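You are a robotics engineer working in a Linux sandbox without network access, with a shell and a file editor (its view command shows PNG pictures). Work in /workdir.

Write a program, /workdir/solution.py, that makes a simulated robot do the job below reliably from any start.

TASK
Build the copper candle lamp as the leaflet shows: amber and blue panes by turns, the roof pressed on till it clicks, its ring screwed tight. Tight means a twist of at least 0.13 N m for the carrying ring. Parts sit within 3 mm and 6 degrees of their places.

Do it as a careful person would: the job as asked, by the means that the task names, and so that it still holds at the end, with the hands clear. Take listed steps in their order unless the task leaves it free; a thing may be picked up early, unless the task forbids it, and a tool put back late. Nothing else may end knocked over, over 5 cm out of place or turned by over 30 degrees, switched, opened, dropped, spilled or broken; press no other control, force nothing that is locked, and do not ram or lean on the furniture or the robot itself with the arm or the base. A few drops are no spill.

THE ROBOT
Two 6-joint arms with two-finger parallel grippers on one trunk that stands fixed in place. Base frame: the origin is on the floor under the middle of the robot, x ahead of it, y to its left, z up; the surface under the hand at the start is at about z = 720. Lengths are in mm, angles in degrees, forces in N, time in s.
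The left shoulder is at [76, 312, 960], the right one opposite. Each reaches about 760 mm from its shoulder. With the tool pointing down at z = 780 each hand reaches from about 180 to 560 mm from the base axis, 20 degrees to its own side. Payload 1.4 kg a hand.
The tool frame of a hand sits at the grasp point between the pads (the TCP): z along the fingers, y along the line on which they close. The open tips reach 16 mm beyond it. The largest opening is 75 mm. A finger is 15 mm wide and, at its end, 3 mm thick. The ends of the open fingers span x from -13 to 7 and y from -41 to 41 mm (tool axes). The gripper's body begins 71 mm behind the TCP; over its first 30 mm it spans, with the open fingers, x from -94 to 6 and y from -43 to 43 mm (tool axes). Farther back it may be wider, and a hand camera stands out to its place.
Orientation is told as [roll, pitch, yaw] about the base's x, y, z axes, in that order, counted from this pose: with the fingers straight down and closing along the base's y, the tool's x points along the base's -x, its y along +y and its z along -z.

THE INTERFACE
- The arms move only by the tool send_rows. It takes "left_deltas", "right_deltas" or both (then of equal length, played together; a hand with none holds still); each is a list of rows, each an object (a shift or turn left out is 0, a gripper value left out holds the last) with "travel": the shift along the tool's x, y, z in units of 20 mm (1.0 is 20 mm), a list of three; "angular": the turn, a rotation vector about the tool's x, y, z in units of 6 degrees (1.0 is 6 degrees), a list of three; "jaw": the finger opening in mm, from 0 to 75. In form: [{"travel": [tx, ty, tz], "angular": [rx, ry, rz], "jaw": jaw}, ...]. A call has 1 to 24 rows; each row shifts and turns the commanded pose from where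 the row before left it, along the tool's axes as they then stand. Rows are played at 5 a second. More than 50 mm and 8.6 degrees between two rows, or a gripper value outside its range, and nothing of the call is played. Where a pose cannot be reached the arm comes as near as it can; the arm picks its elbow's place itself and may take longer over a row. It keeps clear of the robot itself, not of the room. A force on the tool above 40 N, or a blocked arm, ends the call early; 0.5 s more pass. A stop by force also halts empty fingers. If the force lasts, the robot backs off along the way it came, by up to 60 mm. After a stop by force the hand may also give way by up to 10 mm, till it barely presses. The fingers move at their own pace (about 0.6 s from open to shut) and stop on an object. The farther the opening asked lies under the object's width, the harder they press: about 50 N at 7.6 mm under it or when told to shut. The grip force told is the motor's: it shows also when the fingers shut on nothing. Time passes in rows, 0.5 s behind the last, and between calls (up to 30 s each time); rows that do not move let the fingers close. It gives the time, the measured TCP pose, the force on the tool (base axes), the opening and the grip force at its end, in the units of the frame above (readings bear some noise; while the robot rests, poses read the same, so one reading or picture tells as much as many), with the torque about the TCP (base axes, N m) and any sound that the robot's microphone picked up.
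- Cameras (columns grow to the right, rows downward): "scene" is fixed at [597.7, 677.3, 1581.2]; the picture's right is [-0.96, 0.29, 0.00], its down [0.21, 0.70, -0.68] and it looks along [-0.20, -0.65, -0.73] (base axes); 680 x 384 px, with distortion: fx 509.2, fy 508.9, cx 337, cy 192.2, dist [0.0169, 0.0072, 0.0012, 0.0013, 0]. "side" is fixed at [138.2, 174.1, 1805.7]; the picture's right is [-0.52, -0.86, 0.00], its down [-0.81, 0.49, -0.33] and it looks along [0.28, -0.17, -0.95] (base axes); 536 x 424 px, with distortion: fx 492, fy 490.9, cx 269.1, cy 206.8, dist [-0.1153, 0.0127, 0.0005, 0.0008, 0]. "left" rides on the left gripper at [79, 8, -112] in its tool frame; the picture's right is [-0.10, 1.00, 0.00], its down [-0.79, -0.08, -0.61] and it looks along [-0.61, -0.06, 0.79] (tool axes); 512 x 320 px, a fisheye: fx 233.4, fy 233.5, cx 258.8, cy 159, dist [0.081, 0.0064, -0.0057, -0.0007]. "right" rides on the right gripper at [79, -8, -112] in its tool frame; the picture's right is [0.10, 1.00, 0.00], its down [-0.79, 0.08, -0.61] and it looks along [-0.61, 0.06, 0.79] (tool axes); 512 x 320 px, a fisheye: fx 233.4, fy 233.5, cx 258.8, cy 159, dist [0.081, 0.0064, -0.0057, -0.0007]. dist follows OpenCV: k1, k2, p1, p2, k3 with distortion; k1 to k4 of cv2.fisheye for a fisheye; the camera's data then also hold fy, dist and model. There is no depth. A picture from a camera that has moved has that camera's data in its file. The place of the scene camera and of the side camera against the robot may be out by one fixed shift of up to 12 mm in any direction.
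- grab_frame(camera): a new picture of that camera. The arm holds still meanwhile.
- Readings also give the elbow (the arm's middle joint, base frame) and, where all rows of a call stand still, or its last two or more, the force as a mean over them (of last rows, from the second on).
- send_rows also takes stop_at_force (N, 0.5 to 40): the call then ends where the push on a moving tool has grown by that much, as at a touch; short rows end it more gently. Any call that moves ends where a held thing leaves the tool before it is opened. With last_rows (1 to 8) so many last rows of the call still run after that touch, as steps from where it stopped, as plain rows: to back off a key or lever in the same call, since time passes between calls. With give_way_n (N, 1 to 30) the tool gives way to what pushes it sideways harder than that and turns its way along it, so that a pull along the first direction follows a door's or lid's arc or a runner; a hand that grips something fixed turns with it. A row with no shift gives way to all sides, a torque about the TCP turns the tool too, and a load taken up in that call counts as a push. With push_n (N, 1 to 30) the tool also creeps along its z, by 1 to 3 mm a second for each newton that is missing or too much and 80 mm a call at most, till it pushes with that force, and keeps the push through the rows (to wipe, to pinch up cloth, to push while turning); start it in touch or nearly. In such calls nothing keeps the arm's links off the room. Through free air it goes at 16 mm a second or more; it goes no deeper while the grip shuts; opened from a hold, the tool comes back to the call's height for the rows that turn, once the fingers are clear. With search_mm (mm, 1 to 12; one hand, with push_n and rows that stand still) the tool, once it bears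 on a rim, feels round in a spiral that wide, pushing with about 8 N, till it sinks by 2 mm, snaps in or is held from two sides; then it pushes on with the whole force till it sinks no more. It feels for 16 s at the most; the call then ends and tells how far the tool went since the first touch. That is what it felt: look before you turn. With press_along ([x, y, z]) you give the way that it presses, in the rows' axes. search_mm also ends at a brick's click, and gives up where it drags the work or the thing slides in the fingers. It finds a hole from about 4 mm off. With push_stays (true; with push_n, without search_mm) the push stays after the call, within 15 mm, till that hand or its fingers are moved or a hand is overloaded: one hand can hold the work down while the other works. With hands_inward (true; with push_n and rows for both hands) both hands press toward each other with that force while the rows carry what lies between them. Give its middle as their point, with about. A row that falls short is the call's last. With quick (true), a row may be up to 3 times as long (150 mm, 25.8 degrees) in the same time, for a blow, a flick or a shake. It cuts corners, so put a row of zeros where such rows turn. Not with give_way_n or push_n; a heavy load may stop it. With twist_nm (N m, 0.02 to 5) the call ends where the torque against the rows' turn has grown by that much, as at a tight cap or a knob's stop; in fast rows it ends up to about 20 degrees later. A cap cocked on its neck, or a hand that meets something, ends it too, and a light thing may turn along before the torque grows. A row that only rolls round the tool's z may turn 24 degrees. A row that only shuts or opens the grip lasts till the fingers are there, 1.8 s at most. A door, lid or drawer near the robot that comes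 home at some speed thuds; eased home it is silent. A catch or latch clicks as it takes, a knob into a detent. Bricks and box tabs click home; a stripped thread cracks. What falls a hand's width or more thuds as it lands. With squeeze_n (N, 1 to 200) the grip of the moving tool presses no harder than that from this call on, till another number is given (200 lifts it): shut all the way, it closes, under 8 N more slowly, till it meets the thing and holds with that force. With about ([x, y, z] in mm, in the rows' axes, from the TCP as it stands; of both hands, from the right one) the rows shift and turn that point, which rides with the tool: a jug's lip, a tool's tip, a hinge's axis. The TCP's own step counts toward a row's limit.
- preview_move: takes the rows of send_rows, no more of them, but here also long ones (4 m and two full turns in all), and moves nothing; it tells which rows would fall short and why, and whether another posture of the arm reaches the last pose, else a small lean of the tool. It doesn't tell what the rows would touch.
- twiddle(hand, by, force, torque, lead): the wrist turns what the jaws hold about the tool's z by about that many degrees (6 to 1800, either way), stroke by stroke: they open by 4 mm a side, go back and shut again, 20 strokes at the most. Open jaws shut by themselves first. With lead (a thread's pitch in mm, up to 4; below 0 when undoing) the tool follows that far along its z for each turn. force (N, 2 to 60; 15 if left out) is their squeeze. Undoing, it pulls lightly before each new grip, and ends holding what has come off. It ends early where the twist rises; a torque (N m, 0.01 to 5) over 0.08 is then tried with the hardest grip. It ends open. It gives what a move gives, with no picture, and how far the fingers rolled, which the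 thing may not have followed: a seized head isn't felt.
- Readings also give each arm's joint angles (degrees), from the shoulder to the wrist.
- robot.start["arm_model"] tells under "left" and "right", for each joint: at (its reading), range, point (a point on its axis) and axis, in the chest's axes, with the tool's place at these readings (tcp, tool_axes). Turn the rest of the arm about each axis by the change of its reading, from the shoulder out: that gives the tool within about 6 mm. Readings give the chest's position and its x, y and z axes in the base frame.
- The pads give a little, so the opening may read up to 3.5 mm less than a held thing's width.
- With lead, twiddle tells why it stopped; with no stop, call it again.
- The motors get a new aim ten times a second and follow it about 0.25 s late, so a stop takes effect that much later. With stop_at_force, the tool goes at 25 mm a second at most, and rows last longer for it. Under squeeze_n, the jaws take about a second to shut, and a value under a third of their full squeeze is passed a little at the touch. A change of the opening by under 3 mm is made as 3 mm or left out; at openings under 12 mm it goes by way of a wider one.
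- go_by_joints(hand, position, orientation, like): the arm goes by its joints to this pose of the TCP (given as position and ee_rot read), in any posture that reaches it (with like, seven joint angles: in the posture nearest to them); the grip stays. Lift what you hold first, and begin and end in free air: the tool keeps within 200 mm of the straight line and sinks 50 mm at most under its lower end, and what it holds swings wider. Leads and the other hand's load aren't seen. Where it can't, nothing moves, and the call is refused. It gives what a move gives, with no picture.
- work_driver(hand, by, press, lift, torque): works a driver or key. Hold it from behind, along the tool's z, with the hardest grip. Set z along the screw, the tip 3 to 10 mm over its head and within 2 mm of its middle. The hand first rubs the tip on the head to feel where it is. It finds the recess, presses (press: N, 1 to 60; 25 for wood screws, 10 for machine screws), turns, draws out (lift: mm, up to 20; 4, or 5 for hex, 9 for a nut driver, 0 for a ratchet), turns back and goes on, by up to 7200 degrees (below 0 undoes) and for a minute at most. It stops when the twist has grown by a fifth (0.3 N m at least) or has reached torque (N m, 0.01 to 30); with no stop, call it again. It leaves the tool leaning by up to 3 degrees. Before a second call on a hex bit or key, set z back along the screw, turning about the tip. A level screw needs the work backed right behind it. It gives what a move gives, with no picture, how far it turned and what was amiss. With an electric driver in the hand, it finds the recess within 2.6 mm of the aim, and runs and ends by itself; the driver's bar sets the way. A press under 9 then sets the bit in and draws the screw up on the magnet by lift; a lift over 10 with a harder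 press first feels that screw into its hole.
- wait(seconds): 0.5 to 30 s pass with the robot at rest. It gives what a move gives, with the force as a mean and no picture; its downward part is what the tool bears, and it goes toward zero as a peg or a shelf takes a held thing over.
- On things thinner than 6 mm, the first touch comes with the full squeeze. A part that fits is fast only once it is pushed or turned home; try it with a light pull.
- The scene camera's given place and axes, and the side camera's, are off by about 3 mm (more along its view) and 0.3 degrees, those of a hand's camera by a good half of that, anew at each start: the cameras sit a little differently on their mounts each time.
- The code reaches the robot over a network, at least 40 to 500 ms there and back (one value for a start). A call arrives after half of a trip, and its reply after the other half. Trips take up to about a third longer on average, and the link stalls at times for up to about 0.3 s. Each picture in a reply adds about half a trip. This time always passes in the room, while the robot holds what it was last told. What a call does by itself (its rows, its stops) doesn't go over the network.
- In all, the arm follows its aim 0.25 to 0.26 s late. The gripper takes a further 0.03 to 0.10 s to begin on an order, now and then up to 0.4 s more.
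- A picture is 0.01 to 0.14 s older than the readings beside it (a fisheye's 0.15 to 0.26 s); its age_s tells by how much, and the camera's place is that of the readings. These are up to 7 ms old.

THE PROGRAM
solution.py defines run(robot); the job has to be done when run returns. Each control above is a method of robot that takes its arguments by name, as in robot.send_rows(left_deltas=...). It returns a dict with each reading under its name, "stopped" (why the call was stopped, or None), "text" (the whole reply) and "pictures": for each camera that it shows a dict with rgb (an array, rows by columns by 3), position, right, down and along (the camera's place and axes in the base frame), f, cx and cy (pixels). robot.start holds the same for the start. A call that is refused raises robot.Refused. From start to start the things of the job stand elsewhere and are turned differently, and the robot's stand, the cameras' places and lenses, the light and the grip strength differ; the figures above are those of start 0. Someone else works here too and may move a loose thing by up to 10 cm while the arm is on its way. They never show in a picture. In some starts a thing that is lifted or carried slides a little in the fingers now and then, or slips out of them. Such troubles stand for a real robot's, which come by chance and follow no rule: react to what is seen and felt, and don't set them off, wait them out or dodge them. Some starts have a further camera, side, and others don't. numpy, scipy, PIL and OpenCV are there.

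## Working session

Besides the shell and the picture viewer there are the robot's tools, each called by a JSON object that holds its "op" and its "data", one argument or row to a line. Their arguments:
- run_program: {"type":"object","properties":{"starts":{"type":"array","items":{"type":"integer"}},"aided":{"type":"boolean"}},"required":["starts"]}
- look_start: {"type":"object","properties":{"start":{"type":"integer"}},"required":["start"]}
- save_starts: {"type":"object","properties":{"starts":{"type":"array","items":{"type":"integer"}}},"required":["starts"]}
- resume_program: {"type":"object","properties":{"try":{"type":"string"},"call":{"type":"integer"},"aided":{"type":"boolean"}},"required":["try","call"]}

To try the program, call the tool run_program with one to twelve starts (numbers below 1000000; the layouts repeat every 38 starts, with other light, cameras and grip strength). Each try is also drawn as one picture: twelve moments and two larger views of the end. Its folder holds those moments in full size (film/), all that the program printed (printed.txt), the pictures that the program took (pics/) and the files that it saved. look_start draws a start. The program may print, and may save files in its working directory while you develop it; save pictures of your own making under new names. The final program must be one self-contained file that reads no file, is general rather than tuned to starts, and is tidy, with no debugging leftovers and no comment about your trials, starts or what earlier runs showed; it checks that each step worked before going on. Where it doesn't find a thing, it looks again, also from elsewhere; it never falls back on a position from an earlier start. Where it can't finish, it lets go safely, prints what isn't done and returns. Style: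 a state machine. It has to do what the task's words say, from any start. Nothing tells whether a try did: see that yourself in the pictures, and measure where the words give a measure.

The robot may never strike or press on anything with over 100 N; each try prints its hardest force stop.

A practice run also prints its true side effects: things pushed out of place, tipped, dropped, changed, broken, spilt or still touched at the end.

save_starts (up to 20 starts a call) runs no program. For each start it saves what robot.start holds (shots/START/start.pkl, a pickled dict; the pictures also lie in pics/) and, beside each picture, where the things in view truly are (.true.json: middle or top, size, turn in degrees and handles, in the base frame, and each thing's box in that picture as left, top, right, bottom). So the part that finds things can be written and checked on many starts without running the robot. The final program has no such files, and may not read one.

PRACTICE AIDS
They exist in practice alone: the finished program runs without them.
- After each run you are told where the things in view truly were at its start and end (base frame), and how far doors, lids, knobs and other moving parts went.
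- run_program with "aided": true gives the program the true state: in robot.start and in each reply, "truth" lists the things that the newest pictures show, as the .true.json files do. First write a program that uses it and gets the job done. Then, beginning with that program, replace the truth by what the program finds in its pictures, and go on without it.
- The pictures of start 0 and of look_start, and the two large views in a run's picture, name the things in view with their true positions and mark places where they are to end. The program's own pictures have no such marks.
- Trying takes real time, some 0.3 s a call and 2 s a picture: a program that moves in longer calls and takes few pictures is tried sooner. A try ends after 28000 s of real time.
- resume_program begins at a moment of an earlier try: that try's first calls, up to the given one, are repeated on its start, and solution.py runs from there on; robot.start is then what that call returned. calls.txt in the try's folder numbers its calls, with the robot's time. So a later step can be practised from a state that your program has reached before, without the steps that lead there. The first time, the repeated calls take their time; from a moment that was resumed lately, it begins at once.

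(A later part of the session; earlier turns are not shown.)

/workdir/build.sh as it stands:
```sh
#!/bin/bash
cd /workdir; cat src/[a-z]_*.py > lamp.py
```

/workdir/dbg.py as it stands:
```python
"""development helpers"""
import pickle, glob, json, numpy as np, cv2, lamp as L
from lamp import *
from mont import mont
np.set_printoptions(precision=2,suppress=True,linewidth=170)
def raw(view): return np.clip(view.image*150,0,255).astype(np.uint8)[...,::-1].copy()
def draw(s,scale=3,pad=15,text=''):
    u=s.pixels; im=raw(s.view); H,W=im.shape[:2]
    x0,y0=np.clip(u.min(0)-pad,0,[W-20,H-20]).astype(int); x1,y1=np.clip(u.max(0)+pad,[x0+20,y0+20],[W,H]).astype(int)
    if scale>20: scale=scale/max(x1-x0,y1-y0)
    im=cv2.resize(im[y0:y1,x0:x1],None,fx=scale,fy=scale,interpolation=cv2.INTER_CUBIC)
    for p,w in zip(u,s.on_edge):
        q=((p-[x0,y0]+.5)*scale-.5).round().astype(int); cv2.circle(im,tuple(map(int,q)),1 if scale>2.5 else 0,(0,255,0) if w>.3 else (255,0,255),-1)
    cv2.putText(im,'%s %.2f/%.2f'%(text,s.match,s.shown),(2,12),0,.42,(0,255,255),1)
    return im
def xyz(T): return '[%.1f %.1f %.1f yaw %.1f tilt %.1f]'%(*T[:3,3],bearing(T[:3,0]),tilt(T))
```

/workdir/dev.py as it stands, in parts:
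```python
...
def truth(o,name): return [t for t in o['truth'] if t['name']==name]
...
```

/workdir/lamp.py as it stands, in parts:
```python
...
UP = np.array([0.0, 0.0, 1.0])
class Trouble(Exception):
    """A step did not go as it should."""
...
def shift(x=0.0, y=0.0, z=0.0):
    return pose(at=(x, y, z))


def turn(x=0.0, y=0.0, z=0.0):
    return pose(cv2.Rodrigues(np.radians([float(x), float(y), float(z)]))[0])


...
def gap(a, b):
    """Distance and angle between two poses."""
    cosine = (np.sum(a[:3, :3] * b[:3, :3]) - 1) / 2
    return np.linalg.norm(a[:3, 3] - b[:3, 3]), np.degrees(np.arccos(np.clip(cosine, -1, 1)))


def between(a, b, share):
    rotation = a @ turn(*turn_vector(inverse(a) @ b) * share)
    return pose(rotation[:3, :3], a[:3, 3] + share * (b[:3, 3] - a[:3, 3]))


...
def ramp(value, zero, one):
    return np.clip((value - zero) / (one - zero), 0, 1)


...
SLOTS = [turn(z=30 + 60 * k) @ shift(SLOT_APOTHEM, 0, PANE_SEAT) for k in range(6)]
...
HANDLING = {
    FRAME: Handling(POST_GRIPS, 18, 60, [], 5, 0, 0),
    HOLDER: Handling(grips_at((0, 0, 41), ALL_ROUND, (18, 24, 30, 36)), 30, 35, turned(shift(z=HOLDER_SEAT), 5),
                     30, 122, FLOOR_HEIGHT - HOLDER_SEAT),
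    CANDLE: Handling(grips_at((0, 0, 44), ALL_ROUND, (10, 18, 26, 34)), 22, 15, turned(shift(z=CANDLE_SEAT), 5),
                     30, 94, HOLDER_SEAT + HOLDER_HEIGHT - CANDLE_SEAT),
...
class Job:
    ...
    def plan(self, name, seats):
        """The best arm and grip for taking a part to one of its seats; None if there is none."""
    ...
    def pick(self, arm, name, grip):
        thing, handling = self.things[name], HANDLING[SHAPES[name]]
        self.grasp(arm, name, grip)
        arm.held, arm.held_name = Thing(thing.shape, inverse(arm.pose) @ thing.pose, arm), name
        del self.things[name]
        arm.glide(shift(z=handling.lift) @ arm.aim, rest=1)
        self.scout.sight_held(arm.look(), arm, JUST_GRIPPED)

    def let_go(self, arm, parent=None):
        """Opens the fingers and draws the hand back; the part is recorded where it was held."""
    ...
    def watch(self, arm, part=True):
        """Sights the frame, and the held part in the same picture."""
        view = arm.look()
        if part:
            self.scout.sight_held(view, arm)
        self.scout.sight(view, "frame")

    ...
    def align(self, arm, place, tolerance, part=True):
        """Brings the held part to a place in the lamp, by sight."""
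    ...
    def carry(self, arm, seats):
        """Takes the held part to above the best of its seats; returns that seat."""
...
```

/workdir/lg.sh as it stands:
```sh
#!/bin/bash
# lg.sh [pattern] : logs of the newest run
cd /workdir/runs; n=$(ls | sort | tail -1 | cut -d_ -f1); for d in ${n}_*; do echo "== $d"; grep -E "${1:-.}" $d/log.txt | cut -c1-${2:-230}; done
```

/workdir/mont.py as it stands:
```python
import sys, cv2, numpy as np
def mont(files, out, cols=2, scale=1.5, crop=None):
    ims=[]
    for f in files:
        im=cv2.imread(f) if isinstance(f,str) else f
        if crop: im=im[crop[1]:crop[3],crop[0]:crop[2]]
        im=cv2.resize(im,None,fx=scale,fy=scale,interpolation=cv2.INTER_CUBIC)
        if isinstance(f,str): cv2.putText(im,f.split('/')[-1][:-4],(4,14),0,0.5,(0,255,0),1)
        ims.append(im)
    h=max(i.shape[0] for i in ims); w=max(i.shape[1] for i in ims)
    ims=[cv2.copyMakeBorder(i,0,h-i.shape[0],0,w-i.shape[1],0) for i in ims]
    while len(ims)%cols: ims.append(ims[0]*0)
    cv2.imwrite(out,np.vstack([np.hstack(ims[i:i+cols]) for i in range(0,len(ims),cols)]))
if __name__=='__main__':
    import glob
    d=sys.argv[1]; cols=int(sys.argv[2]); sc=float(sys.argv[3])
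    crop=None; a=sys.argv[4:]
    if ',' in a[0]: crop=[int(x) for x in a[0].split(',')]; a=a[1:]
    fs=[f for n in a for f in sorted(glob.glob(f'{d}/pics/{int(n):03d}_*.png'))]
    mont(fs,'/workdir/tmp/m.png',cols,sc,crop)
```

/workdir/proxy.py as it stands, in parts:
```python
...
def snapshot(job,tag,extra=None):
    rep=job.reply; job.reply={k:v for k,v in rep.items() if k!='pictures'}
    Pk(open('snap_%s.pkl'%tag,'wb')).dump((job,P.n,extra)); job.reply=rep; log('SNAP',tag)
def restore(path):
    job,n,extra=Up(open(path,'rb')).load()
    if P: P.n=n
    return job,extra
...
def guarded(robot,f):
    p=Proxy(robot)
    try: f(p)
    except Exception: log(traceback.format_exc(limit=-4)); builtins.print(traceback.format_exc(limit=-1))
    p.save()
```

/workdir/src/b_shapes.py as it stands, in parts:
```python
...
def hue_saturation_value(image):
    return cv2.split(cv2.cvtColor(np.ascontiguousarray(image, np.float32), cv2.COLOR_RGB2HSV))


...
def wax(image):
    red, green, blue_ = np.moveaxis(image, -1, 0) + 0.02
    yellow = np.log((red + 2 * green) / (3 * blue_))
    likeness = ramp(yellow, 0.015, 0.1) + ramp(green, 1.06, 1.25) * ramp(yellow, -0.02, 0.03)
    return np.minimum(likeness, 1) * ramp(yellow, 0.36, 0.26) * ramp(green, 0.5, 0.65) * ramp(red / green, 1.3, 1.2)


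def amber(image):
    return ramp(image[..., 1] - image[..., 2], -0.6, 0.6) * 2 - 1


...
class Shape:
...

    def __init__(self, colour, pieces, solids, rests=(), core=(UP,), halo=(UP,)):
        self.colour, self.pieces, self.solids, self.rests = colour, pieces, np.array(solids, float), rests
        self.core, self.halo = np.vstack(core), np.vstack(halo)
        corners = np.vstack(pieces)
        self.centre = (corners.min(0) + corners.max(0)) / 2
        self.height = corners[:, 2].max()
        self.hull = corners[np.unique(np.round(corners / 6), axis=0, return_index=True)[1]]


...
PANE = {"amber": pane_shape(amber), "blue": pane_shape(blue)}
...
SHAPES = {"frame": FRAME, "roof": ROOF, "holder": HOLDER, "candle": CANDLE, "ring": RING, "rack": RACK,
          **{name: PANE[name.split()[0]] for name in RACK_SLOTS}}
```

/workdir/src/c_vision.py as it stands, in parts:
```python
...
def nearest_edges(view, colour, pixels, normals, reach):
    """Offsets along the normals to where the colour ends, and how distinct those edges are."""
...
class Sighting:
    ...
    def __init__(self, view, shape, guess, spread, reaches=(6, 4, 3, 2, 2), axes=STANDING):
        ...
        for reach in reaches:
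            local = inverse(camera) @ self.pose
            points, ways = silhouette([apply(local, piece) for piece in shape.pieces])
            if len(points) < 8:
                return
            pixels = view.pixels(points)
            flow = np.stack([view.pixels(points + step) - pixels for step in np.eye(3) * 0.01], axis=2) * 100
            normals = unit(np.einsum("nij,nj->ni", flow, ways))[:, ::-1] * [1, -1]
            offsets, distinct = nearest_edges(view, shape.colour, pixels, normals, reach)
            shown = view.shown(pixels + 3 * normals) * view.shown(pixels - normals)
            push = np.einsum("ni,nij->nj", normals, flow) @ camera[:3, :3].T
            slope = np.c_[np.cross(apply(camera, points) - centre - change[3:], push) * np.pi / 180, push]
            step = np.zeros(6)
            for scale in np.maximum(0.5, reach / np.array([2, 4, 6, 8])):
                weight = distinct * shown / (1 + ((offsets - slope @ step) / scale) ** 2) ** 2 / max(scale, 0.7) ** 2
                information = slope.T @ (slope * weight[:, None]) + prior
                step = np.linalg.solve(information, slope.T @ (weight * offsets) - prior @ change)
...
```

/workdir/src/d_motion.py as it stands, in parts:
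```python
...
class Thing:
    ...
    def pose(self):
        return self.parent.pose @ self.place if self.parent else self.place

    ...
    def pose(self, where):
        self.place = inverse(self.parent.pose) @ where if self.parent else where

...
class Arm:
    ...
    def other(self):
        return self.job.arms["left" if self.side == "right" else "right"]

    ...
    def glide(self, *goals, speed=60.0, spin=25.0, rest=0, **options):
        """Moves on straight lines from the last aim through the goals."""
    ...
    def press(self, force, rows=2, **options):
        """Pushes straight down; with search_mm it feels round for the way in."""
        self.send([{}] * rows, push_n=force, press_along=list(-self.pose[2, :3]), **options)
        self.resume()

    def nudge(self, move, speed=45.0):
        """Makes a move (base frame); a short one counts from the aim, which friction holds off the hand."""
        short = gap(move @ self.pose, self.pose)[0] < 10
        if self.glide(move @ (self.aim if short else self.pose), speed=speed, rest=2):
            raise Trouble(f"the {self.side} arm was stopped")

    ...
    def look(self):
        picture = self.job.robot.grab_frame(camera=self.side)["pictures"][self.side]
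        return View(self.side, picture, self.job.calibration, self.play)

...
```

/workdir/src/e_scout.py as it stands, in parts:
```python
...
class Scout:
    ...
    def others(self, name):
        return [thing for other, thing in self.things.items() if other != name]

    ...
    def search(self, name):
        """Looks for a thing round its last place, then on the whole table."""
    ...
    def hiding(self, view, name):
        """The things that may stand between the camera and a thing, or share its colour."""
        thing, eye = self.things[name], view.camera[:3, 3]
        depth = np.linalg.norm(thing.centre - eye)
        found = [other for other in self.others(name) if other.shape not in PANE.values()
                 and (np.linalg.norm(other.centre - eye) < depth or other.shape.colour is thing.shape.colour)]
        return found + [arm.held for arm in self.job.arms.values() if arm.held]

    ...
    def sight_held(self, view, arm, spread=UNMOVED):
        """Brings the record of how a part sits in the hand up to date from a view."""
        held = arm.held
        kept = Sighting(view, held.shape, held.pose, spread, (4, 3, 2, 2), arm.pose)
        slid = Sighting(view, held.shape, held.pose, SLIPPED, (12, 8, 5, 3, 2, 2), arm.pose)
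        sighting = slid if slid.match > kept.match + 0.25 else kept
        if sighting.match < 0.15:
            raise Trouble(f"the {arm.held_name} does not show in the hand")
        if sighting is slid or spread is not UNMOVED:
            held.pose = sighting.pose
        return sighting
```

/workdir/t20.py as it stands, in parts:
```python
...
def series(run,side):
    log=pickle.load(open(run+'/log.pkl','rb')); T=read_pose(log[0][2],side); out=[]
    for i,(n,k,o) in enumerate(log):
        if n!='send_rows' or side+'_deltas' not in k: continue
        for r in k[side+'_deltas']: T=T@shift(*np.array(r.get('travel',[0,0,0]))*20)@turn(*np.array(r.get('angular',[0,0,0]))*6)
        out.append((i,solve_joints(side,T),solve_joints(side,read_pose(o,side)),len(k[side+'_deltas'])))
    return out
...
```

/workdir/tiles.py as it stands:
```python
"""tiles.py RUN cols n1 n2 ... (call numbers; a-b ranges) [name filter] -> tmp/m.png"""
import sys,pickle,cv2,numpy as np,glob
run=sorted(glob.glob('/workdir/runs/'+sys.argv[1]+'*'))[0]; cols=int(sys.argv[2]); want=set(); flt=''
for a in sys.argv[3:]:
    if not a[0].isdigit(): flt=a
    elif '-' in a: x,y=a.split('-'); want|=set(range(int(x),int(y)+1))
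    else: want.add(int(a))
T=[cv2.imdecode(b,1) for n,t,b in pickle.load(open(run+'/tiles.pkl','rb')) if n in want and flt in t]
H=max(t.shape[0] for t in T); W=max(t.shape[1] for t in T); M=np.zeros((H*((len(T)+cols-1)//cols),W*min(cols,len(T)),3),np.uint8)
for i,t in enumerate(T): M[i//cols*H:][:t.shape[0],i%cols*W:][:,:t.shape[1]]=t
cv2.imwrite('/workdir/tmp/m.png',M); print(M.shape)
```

```bash
cd /workdir; ./lg.sh 'rel|STOP|SOUND|jaws|pane|^[^[]|^[^ ]* [a-zA-Z]' 170 | grep -v cand\ 
```

```text
== 011_start0
[44] SNAP survey
[44] plan right [437.3 -225.5 766.2 yaw -164.6 tilt 156.0]
[46]   jaws right 50 -> 50.2 N 0.1
[58]   jaws right 0 -> 28.9 N 32.9
[62]   rel [-1.6 1.6 137.8 yaw -44.3 tilt 0.3] F [-3.0, -1.9, -1.8] lag [-1.  -0.7  2.8] true [-3.  0.] z138.0 t1 ft0
[64]   rel [-0.5 0.7 134.1 yaw -44.5 tilt 0.2] F [-2.9, -1.4, -0.9] lag [-2.   0.1  2. ] true [-1.  0.] z134.0 t1 ft0
[66]   rel [0.3 -1.1 45.1 yaw -44.6 tilt 0.0] F [-0.6, 0.5, 0.1] lag [-0.  -0.1  2.8] true [ 1. -1.] z45.0 t0 ft0
[68]   rel [0.2 -1.4 28.8 yaw -44.7 tilt 0.2] F [0.5, 0.0, 0.9] lag [ 0.8 -0.9  4.6] true [ 1. -1.] z29.0 t0 ft0
[70]   rel [-2.1 -0.9 22.5 yaw -44.6 tilt 0.4] F [-2.4, -2.0, -0.4] lag [-0.3 -1.7  3. ] true [-1. -2.] z22.0 t1 ft0
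[72]   rel [1.5 0.2 22.7 yaw -44.6 tilt 0.1] F [1.3, 1.2, -0.6] lag [ 1.  -1.   2.1] true [1. 1.] z23.0 t0 ft0
[74]   rel [-1.4 0.1 21.9 yaw -44.7 tilt 0.1] F [2.9, 1.5, -1.7] lag [-0.1 -1.7  0.2] true [-1. -1.] z22.0 t0 ft0
[76]   rel [0.7 -0.2 23.3 yaw -44.7 tilt 0.3] F [0.4, 0.1, -1.4] lag [ 0.4 -1.4 -0.2] true [1. 0.] z23.0 t0 ft0
[78]   rel [0.7 -1.2 13.5 yaw -44.1 tilt 0.6] F [-2.9, -0.8, 4.5] lag [0. 0. 0.] true [1. 0.] z13.0 t0 ft0
[79]   jaws right 39 -> 38.8 N 0.0
[81] TRUE [1. 0.] z13.0 t0 ft0
[81] plan left [360.0 103.7 769.1 yaw 149.6 tilt 154.0]
[83]   jaws left 42 -> 42.2 N 0.1
[92]   jaws left 0 -> 21.3 N 13.0
[96]   rel [3.5 0.4 136.2 yaw -54.8 tilt 0.8] F [-3.9, 4.0, -1.3] lag [2.6 0.8 1.8] true [3. 2.] z134.0 t1 ft0
[98]   rel [1.4 -0.5 135.0 yaw -54.8 tilt 0.3] F [0.4, 0.2, 0.0] lag [3.6 1.1 2.3] true [2. 0.] z134.0 t0 ft0
[100]   rel [1.6 0.2 83.4 yaw -54.7 tilt 0.1] F [-4.0, 2.6, -0.2] lag [1.  1.1 2. ] true [2. 1.] z82.0 t0 ft0
[102]   rel [1.6 0.9 65.9 yaw -54.8 tilt 0.2] F [-1.2, 1.3, 0.7] lag [0.5 0.9 3. ] true [1. 1.] z65.0 t1 ft0
[104]   rel [0.1 0.2 63.4 yaw -55.0 tilt 0.1] F [-0.1, -0.5, 0.2] lag [0.5 1.1 3.2] true [0. 0.] z62.0 t0 ft0
[106]   rel [0.3 -2.5 41.8 yaw -54.9 tilt 1.7] F [-3.1, 2.9, 5.7] lag [0. 0. 0.] true [ 1. -1.] z41.0 t0 ft0
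[107]   jaws left 31 -> 31.2 N 0.1
[109] TRUE [ 1. -1.] z41.0 t0 ft0
[109] SNAP candle
[109] fetch right [499.7 -20.8 827.6 yaw -144.4 tilt 144.2] [372.0 56.0 720.0 yaw 52.0 tilt 0.0]
[111]   jaws right 38 -> 38.8 N 0.0
[124]   jaws right 0 -> 18.6 N 49.8
[126]   jaws right 38 -> 37.6 N 0.1
[128] SNAP fetched
[128] plan left [585.1 205.9 822.0 yaw 158.4 tilt 148.3]
[130]   jaws left 66 -> 66.1 N 0.0
[132]   see amber pane 1 0.45/1.00 [589.1 209.2 726.1 yaw 158.1 tilt 0.4] 
[132] the amber pane 1 is not where it was
[178] Traceback (most recent call last):
  File "/workdir/lamp.py", line 1217, in pick
    self.grasp(arm, name, grip)
    ~~~~~~~~~~^^^^^^^^^^^^^^^^^
  File "/workdir/lamp.py", line 1207, in grasp
    self.scout.sight(arm.look(), name)
    ~~~~~~~~~~~~~~~~^^^^^^^^^^^^^^^^^^
  File "/workdir/proxy.py", line 65, in w
    try: s=g(sc,view,what,*a,**k); return s
           ~^^^^^^^^^^^^^^^^^^^^^
  File "/workdir/lamp.py", line 1058, in sight
    raise Lost(name)
lamp.Lost: the amber pane 1 is not where it was
During handling of the above exception, another exception occurred:
Traceback (most recent call last):
  File "/workdir/proxy.py", line 83, in guarded
    try: f(p)
         ~^^^
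  File "solution.py", line 22, in go
    arm=retry(j,f); seat=retry(j,lambda:j.carry(arm,seats)); log('seat',xyz(seat))
  File "solution.py", line 6, in retry
    except Lost as e: log(e); j.scout.search(e.name)
                              ~~~~~~~~~~~~~~^^^^^^^^
  File "/workdir/lamp.py", line 1039, in search
    raise Trouble(f"the {name} is nowhere to be seen")
lamp.Trouble: the amber pane 1 is nowhere to be seen
== 011_start22
[43] SNAP survey
[43] plan right [407.2 -351.2 766.3 yaw 177.8 tilt 156.0]
[45]   jaws right 50 -> 50.0 N 0.0
[56]   jaws right 0 -> 29.0 N 33.3
[60]   rel [-0.1 0.5 138.5 yaw 30.4 tilt 0.4] F [-4.3, -2.9, -1.8] lag [0.8 0.1 3.8] true [-2.  0.] z138.0 t1 ft0
[62]   rel [0.3 -1.8 134.1 yaw 30.4 tilt 0.1] F [-4.4, -3.1, -1.6] lag [ 0.7 -0.2  3. ] true [-1. -2.] z134.0 t1 ft0
[64]   rel [-1.0 -1.8 46.5 yaw 30.2 tilt 0.2] F [-1.8, -2.1, -0.7] lag [-0.6 -0.9  4.1] true [-2. -2.] z46.0 t1 ft0
[66]   rel [-1.1 -2.0 29.3 yaw 30.0 tilt 0.2] F [-0.3, 0.3, 0.5] lag [-0.8 -1.7  4.4] true [-2. -2.] z29.0 t1 ft0
[68]   rel [-0.8 -1.7 22.4 yaw 30.0 tilt 0.2] F [-3.9, -1.8, -0.5] lag [-1.2 -2.6  3.2] true [-2. -2.] z22.0 t1 ft0
[70]   rel [3.1 1.5 24.8 yaw 30.0 tilt 0.5] F [-1.3, -1.4, -0.8] lag [ 1.1 -1.1  3.6] true [2. 2.] z24.0 t1 ft0
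[72]   rel [-0.9 -0.2 21.2 yaw 29.8 tilt 0.3] F [1.4, 1.2, -2.2] lag [ 0.5 -1.1  1.5] true [-2.  0.] z20.0 t1 ft0
[74]   rel [2.4 1.1 13.0 yaw 28.6 tilt 2.0] F [-1.4, -1.8, 4.7] lag [0. 0. 0.] true [0. 1.] z13.0 t0 ft0
[75]   jaws right 39 -> 38.9 N 0.1
[77] TRUE [0. 0.] z13.0 t0 ft0
[77] plan right [332.0 100.9 769.0 yaw -120.7 tilt 154.0]
[78]   jaws right 42 -> 42.0 N 0.1
[89]   jaws right 0 -> 21.0 N 14.1
[93]   rel [-3.0 -1.4 136.0 yaw -30.1 tilt 0.5] F [-2.7, -1.4, -1.1] lag [-2.4 -1.9  3.1] true [-4. -3.] z137.0 t1 ft0
[95] Traceback (most recent call last):
  File "/workdir/proxy.py", line 54, in w
    r=g(*a,**k); f(r,*a,**k); return r
  File "/workdir/lamp.py", line 1288, in watch
    self.scout.sight_held(view, arm)
    ~~~~~~~~~~~~~~~~~~~~~^^^^^^^^^^^
  File "/workdir/proxy.py", line 65, in w
    try: s=g(sc,view,what,*a,**k); return s
           ~^^^^^^^^^^^^^^^^^^^^^
  File "/workdir/lamp.py", line 1069, in sight_held
    raise Trouble(f"the {arm.held_name} does not show in the hand")
lamp.Trouble: the candle does not show in the hand
```

```bash
cd /workdir; cat > pic.py <<'E'
"""pic.py RUN cols scale [x0,y0,x1,y1] calls... -> tmp/m.png (raw pictures by call number)"""
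import sys,pickle,glob,cv2,numpy as np
from mont import mont
run=sorted(glob.glob('/workdir/runs/'+sys.argv[1]+'*'))[0]; a=sys.argv[4:]; crop=None
if ',' in a[0]: crop=[int(x) for x in a[0].split(',')]; a=a[1:]
log=pickle.load(open(run+'/log.pkl','rb')); first=0
try: first=int(open(run+'/first.txt').read())
except Exception: pass
ims=[]
for n in a:
    name,k,o=log[int(n)-first]; im=o['pictures'][k['camera']]['rgb'][...,::-1].copy()
    if crop: im=im[crop[1]:crop[3],crop[0]:crop[2]].copy()
    cv2.putText(im,n,(2,10),0,.35,(0,255,0),1); ims.append(im)
mont(ims,'/workdir/tmp/m.png',int(sys.argv[2]),float(sys.argv[3]))
E
sed -i "s/    if P: P.n=n/    if P: P.n=n; open('first.txt','w').write(str(n))/" proxy.py
python3 tiles.py 011_start0 4 128 132 86 94 96; cp tmp/m.png tmp/a.png;  python3 pic.py 011_start0 2 1.6 100,0,420,260 132 128; cp tmp/m.png tmp/b.png; python3 - <<'E'
import cv2,numpy as np
L=[cv2.imread('/workdir/tmp/%s.png'%n) for n in 'ab']; W=max(x.shape[1] for x in L)
cv2.imwrite('/workdir/tmp/m.png',np.vstack([cv2.copyMakeBorder(x,0,0,0,W-x.shape[1],0) for x in L]))
E
grep -E 'see (held|cand)' runs/011_start*/log.txt | cut -c10-150
```

```text
(660, 1320, 3)
start0/log.txt:[60]   see held holder 0.90/0.75 ('grip', array([ 4.4, -0. , 24. ]), 'tilt 0.6') 
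start0/log.txt:[62]   see held holder 0.75/0.74 ('grip', array([ 4.4,  0. , 24. ]), 'tilt 0.1') 
start0/log.txt:[64]   see held holder 0.77/0.74 ('grip', array([ 4.4,  0. , 24. ]), 'tilt 0.2') 
start0/log.txt:[85]   see candle 0.79/1.00 [362.6 100.3 721.7 yaw 6.3 tilt 0.3] [370.0, 97.0, 750.0] y65.0 t0
start0/log.txt:[87]   see candle 0.70/0.99 [361.3 100.3 721.9 yaw -3.0 tilt 0.3] [370.0, 97.0, 750.0] y65.0 t0
start0/log.txt:[89]   see candle 0.78/0.97 [362.1 99.7 721.1 yaw -13.3 tilt 0.3] [370.0, 97.0, 750.0] y65.0 t0
start0/log.txt:[91]   see candle 0.74/0.99 [362.0 99.2 720.4 yaw -2.8 tilt 0.4] [370.0, 97.0, 750.0] y65.0 t0
start0/log.txt:[94]   see held candle 0.58/0.58 ('grip', array([ 5.8, -1.5, 20.7]), 'tilt 0.4') 
start0/log.txt:[96]   see held candle 0.39/0.62 ('grip', array([ 5.8, -1.5, 20.7]), 'tilt 0.7') 
start0/log.txt:[98]   see held candle 0.41/0.61 ('grip', array([ 5.8, -1.5, 20.7]), 'tilt 0.1') 
start22/log.txt:[58]   see held holder 0.83/0.76 ('grip', array([ 4.1,  1.1, 22.8]), 'tilt 0.6') 
start22/log.txt:[60]   see held holder 0.64/0.75 ('grip', array([ 4.1,  1.2, 22.8]), 'tilt 0.2') 
start22/log.txt:[62]   see held holder 0.51/0.75 ('grip', array([ 4.1,  1.2, 22.8]), 'tilt 0.2') 
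start22/log.txt:[80]   see candle 0.54/0.97 [345.4 115.1 719.9 yaw -0.1 tilt 0.1] [344.0, 102.0, 750.0] y-116.0 t0
start22/log.txt:[82]   see candle 0.53/0.99 [344.3 116.9 720.4 yaw -0.7 tilt 0.3] [344.0, 102.0, 750.0] y-116.0 t0
start22/log.txt:[84]   see candle 0.52/1.00 [344.5 118.4 720.6 yaw -0.3 tilt 0.2] [344.0, 102.0, 750.0] y-116.0 t0
start22/log.txt:[86]   see candle 0.53/0.95 [343.4 116.2 720.8 yaw -0.3 tilt 0.2] [344.0, 102.0, 750.0] y-116.0 t0
start22/log.txt:[88]   see candle 0.59/0.85 [343.0 115.9 721.3 yaw -3.0 tilt 0.2] [344.0, 102.0, 750.0] y-116.0 t0
start22/log.txt:[91]   see held candle 0.61/0.57 ('grip', array([ 5.5,  1.1, 19.5]), 'tilt 0.3') 
start22/log.txt:[93]   see held candle 0.21/0.56 ('grip', array([ 5.5,  1.1, 19.5]), 'tilt 0.7') 
start22/log.txt:[95]   see held candle 0.27/0.64 ('grip', array([11.6,  0.7, 18.7]), 'tilt 1.8') 
```

View /workdir/tmp/m.png

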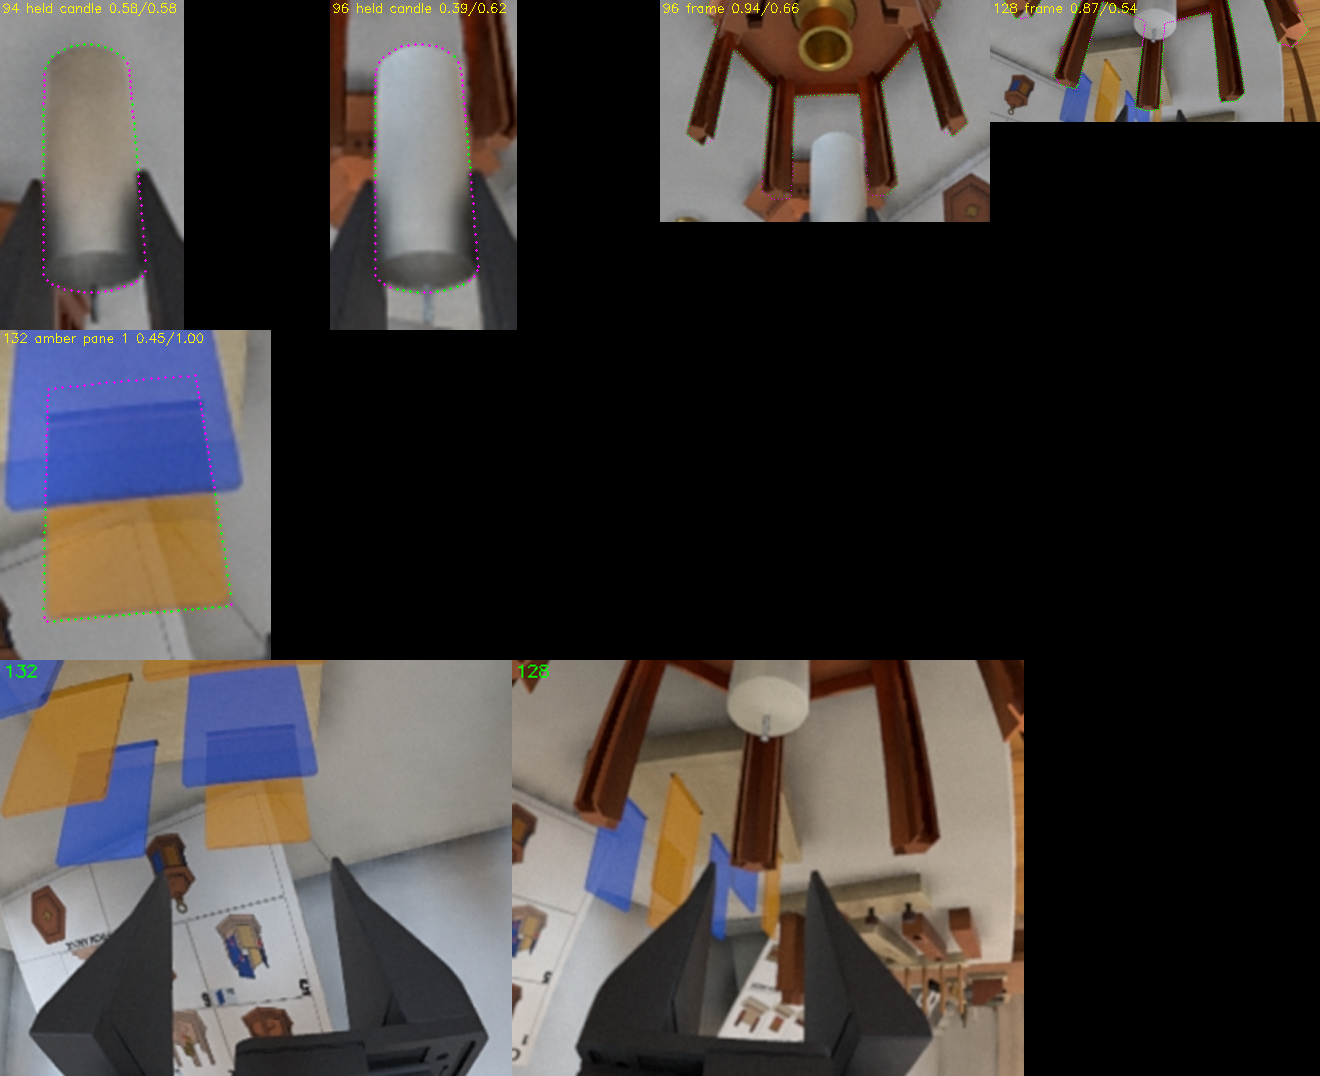

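```bash
cd /workdir
python3 - <<'E'
p='/workdir/src/e_scout.py'; s=open(p).read()
s=s.replace('''        found = [other for other in self.others(name) if other.shape not in PANE.values()
                 and (np.linalg.norm(other.centre - eye) < depth or other.shape.colour is thing.shape.colour)]
''','''        found = [other for other in self.others(name) if other is not thing.parent
                 and (np.linalg.norm(other.centre - eye) < depth or other.shape.colour is thing.shape.colour)]
''')
s=s.replace('''        if sighting.match < 0.15:
            raise Trouble(f"the {arm.held_name} does not show in the hand")
''','')
open(p,'w').write(s)
p='/workdir/src/b_shapes.py'; s=open(p).read()
s=s.replace('''def amber(image):''','''def wax_or_white(image):
    _, saturation, value = hue_saturation_value(image)
    return 0.6 * wax(image) + 0.4 * ramp(saturation, 0.4, 0.25) * ramp(value, 0.4, 1.3)


def amber(image):''')
s=s.replace('''core=(UP,), halo=(UP,)):
        self.colour, self.pieces, self.solids, self.rests = colour, pieces, np.array(solids, float), rests
''','''core=(UP,), halo=(UP,)):
        self.colour, self.pieces, self.solids, self.rests = colour, pieces, np.array(solids, float), rests
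        self.edge_colour = wax_or_white if colour is wax else colour
''')
open(p,'w').write(s)
p='/workdir/src/c_vision.py'; s=open(p).read()
s=s.replace("nearest_edges(view, shape.colour,","nearest_edges(view, shape.edge_colour,")
open(p,'w').write(s)
p='/workdir/src/d_motion.py'; s=open(p).read()
s=s.replace('''        short = gap(move @ self.pose, self.pose)[0] < 10
        if self.glide(move @ (self.aim if short else self.pose), speed=speed, rest=2):
''','''        short = gap(move @ self.pose, self.pose)[0] < 10
        if self.glide(between(self.aim, move @ self.aim, 0.7) if short else move @ self.pose, speed=speed, rest=2):
''')
open(p,'w').write(s)
E
cat > solution.py <<'E'
import sys; sys.path.insert(0,'/workdir')
from proxy import *
def retry(j,f):
    for k in range(3):
        try: return f()
        except Lost as e: log(e); j.scout.search(e.name)
def go(p):
  j,_=restore('/workdir/runs/011_start0/snap_fetched.pkl')
  for name,slots in (('amber pane 1',SLOTS[::2]),('amber pane 2',SLOTS[2:5:2])):
    seats=[s@turn(z=a) for s in slots[:1] for a in (0,180)]; h=HANDLING[SHAPES[name]]
    def f():
            arm,grip=j.plan(name,seats); log('plan',arm.side,xyz(j.things[name].pose@grip)); j.pick(arm,name,grip); return arm
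    arm=retry(j,f); seat=retry(j,lambda:j.carry(arm,seats)); log('seat',xyz(seat))
    j.align(arm,shift(z=h.entry+4)@seat,0.8); snapshot(j,'pane'+name[-1],seat)
    arm.press(3,search_mm=3); log(j.reply['text'].split('clock')[0]); j.watch(arm)
    j.let_go(arm,j.things['frame']); arm.look(); log('TRUE',[(t['centre'],t['tilt']) for t in p.truth['amber pane']])
def run(robot): guarded(robot,go)
E
./build.sh
```

```text
(no output)
```

{"op": "resume_program", "data": {
  "try": "011_start0",
  "call": 128,
  "aided": true
}}

```text
start 0: the program ran to its end; ended at 320 s after 63 calls; force stops 0; side effects: none; picture: runs/012_start0/film.png
truly, at the start (base frame, mm): copper frame middle [460.0, -56.0, 780.0], turned -146.0 degrees; candle holder middle [440.0, -229.0, 743.0], turned 93.0 degrees; short candle middle [370.0, 97.0, 750.0], turned 65.0 degrees; amber pane middle [509.0, 236.0, 777.0], turned -113.0 degrees; blue pane middle [474.0, 157.0, 777.0], turned -113.0 degrees; amber pane middle [520.0, 137.0, 777.0], turned -113.0 degrees; blue pane middle [554.0, 216.0, 777.0], turned -113.0 degrees; amber pane middle [600.0, 196.0, 777.0], turned -113.0 degrees; blue pane middle [566.0, 117.0, 777.0], turned -113.0 degrees; copper roof middle [572.0, -253.0, 765.0], turned -90.0 degrees; carrying ring middle [460.0, -386.0, 728.0], turned 161.0 degrees; button peg middle [440.0, 440.0, 748.0], turned 180.0 degrees; button peg middle [490.0, 440.0, 748.0], turned 180.0 degrees; cedar rail middle [545.0, 440.0, 801.0], turned -90.0 degrees; drilled stile middle [390.0, 700.0, 738.0], turned -90.0 degrees; rail rack middle [525.0, 440.0, 733.0], turned -90.0 degrees
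truly, at the end (base frame, mm): copper frame middle [379.0, 45.0, 780.0], turned -129.0 degrees; candle holder middle [380.0, 44.0, 756.0], turned 100.0 degrees; short candle middle [380.0, 44.0, 791.0], turned 64.0 degrees; amber pane middle [509.0, 236.0, 777.0], turned -113.0 degrees; blue pane middle [474.0, 157.0, 777.0], turned -113.0 degrees; amber pane middle [329.0, 25.0, 789.0], turned -69.0 degrees; blue pane middle [554.0, 216.0, 777.0], turned -113.0 degrees; amber pane middle [388.0, 98.0, 789.0], turned 171.0 degrees; blue pane middle [566.0, 117.0, 777.0], turned -113.0 degrees; copper roof middle [572.0, -253.0, 765.0], turned -90.0 degrees; carrying ring middle [460.0, -386.0, 728.0], turned 161.0 degrees; pane rack middle [537.0, 176.0, 732.0], turned -113.0 degrees; candle lamp leaflet middle [764.0, -36.0, 853.0], turned -89.0 degrees
```

```bash
cd /workdir; ./lg.sh . 190 | sed 's/array//'
```

```text
== 012_start0
[128] plan left [585.1 205.9 822.0 yaw 158.4 tilt 148.3]
[130]   jaws left 66 -> 66.1 N 0.1
[132]   see amber pane 1 0.87/0.43 [590.2 208.9 725.7 yaw 158.2 tilt 0.3] 
[134]   see amber pane 1 0.88/0.38 [590.6 207.5 724.6 yaw 158.5 tilt 0.2] 
[136]   see amber pane 1 0.86/0.38 [589.8 206.8 724.9 yaw 158.0 tilt 0.2] 
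[138]   see amber pane 1 0.84/0.34 [589.9 206.7 724.5 yaw 158.4 tilt 0.3] 
[140]   see amber pane 1 0.87/0.36 [590.2 206.7 724.4 yaw 158.2 tilt 0.4] 
[142]   see amber pane 1 0.87/0.35 [590.3 206.3 724.3 yaw 157.9 tilt 0.3] 
[143]   jaws left 0 -> 52.4 N 14.8
[145]   see held amber pane 1 0.94/0.82 ('grip', ([17.8, -1.2, 40.1]), 'tilt 1.9') 
[147]   see held amber pane 1 0.55/0.84 ('grip', ([17.8, -1.2, 40.1]), 'tilt 0.6') 
[147]   see frame 0.85/0.39 [376.3 51.1 720.1 yaw 52.2 tilt 0.3] [379.0, 44.0, 780.0] y-129.0 t0
[147]   rel [46.7 26.8 138.5 yaw 30.3 tilt 0.8] F [1.4, -0.8, -1.3] lag [2.  0.8 2.1] true [ 9. 53.] z138.0 t1 ft0
[147] seat [46.4 26.8 20.0 yaw 30.0 tilt 0.0]
[149]   see held amber pane 1 0.59/0.84 ('grip', ([17.8, -1.2, 40.1]), 'tilt 0.5') 
[149]   see frame 0.87/0.39 [376.3 51.5 719.2 yaw 52.2 tilt 0.1] [379.0, 44.0, 780.0] y-129.0 t0
[149]   rel [48.2 27.7 128.0 yaw 30.4 tilt 0.6] F [0.1, 0.1, 0.8] lag [0.2 1.  3.7] true [ 9. 55.] z127.0 t1 ft0
[151]   see held amber pane 1 0.54/0.84 ('grip', ([17.7, -1.2, 40.1]), 'tilt 0.2') 
[151]   see frame 0.85/0.40 [376.1 51.2 719.0 yaw 52.0 tilt 0.1] [379.0, 44.0, 780.0] y-129.0 t0
[151]   rel [47.1 27.0 124.7 yaw 30.4 tilt 0.1] F [0.4, -0.6, 0.8] lag [0.2 1.1 3.2] true [ 9. 54.] z124.0 t0 ft0
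[151] SNAP pane1
[152] 
[153]   see held amber pane 1 0.36/0.84 ('grip', ([17.7, -1.2, 40.1]), 'tilt 1.1') 
[153]   see frame 0.86/0.48 [375.7 50.1 718.1 yaw 52.1 tilt 0.2] [379.0, 44.0, 780.0] y-129.0 t0
[153]   rel [47.6 28.5 59.0 yaw 30.3 tilt 1.2] F [-1.7, 1.2, 1.1] lag [0. 0. 0.] true [ 9. 54.] z57.0 t1 ft0
[154]   jaws left 62 -> 62.3 N 0.1
[156] TRUE [([509.0, 236.0, 777.0], 0), ([520.0, 137.0, 777.0], 0), ([388.0, 98.0, 789.0], 0)]
[156] plan left [508.3 143.7 823.8 yaw 158.4 tilt 164.3]
[157]   jaws left 66 -> 65.4 N 0.0
[159]   see amber pane 2 0.91/0.67 [511.6 146.3 727.3 yaw 158.2 tilt 0.5] 
[161]   see amber pane 2 0.88/0.62 [512.0 145.6 726.4 yaw 158.0 tilt 0.3] 
[163]   see amber pane 2 0.89/0.62 [512.0 144.8 726.2 yaw 157.9 tilt 0.4] 
[165]   see amber pane 2 0.89/0.57 [511.5 145.0 725.8 yaw 158.0 tilt 0.6] 
[167]   see amber pane 2 0.89/0.57 [511.5 144.7 726.0 yaw 157.9 tilt 0.7] 
[169]   see amber pane 2 0.88/0.58 [511.1 144.7 725.6 yaw 157.5 tilt 0.9] 
[170]   jaws left 0 -> 52.4 N 14.3
[172]   see held amber pane 2 0.94/0.82 ('grip', ([ 7.7, -0.7, 44.4]), 'tilt 0.9') 
[174]   see held amber pane 2 0.93/0.82 ('grip', ([ 7.7, -0.7, 44.4]), 'tilt 1.0') 
[174]   see frame 0.84/0.46 [375.8 45.5 719.4 yaw 52.2 tilt 0.1] [379.0, 44.0, 780.0] y-129.0 t0
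[174]   rel [-44.9 33.9 133.2 yaw 149.5 tilt 1.0] F [2.5, -2.2, 1.1] lag [-2.7  1.2  0.6] true [-54. -13.] z131.0 t0 ft0
[174] seat [-46.4 26.8 20.0 yaw 150.0 tilt 0.0]
[176]   see held amber pane 2 0.94/0.82 ('grip', ([ 7.7, -0.7, 44.5]), 'tilt 0.9') 
[176]   see frame 0.83/0.51 [374.3 45.0 720.8 yaw 52.1 tilt 0.2] [379.0, 44.0, 780.0] y-129.0 t0
[176]   rel [-47.4 29.8 125.1 yaw 149.5 tilt 0.7] F [0.5, -0.2, 0.6] lag [-2.9  1.3  3. ] true [-53. -17.] z124.0 t0 ft0
[178]   see held amber pane 2 0.87/0.82 ('grip', ([ 7.7, -0.6, 44.5]), 'tilt 0.2') 
[178]   see frame 0.83/0.48 [374.2 45.1 721.0 yaw 52.3 tilt 0.3] [379.0, 44.0, 780.0] y-129.0 t0
[178]   rel [-46.4 25.7 122.3 yaw 149.9 tilt 0.2] F [-2.6, 2.4, -0.9] lag [-1.2 -0.2  1.4] true [-50. -19.] z122.0 t1 ft0
[180]   see held amber pane 2 0.93/0.82 ('grip', ([ 7.7, -0.7, 44.5]), 'tilt 0.3') 
[180]   see frame 0.84/0.50 [374.5 45.2 721.5 yaw 52.3 tilt 0.4] [379.0, 44.0, 780.0] y-129.0 t0
[180]   rel [-45.8 27.4 121.3 yaw 150.0 tilt 0.2] F [-0.4, 0.8, -0.4] lag [-1.2  0.9 -0. ] true [-50. -18.] z121.0 t1 ft0
[182]   see held amber pane 2 0.95/0.82 ('grip', ([ 7.7, -0.7, 44.5]), 'tilt 0.2') 
[182]   see frame 0.81/0.50 [374.4 45.1 721.3 yaw 52.3 tilt 0.4] [379.0, 44.0, 780.0] y-129.0 t0
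[182]   rel [-46.1 25.8 123.5 yaw 150.0 tilt 0.3] F [-1.6, 1.2, -2.0] lag [-0.5  0.4  0.3] true [-49. -19.] z123.0 t1 ft0
[184]   see held amber pane 2 0.95/0.82 ('grip', ([ 7.7, -0.7, 44.5]), 'tilt 0.3') 
[184]   see frame 0.82/0.51 [374.3 45.0 721.5 yaw 52.4 tilt 0.4] [379.0, 44.0, 780.0] y-129.0 t0
[184]   rel [-45.4 27.1 123.8 yaw 150.0 tilt 0.2] F [-3.1, 3.1, -1.7] lag [-0.6  1.1  0.6] true [-50. -18.] z124.0 t1 ft0
[186]   see held amber pane 2 0.94/0.82 ('grip', ([ 7.7, -0.6, 44.5]), 'tilt 0.4') 
[186]   see frame 0.83/0.51 [374.1 45.2 721.3 yaw 52.3 tilt 0.5] [379.0, 44.0, 780.0] y-129.0 t0
[186]   rel [-45.9 26.6 123.2 yaw 150.1 tilt 0.1] F [-1.2, 0.9, -1.4] lag [-0.2  1.  -0.1] true [-49. -19.] z123.0 t1 ft0
[186] SNAP pane2
[187] 
[188]   see held amber pane 2 0.49/0.82 ('grip', ([ 7.7, -0.7, 44.4]), 'tilt 1.1') 
[188]   see frame 0.87/0.54 [374.3 45.5 720.5 yaw 52.2 tilt 0.5] [379.0, 44.0, 780.0] y-129.0 t0
[188]   rel [-47.6 27.2 50.7 yaw 150.3 tilt 0.6] F [-1.0, -1.2, 1.1] lag [0. 0. 0.] true [-50. -19.] z50.0 t1 ft0
[189]   jaws left 62 -> 61.6 N 0.0
[191] TRUE [([509.0, 236.0, 777.0], 0), ([329.0, 25.0, 789.0], 0), ([388.0, 98.0, 789.0], 0)]
```

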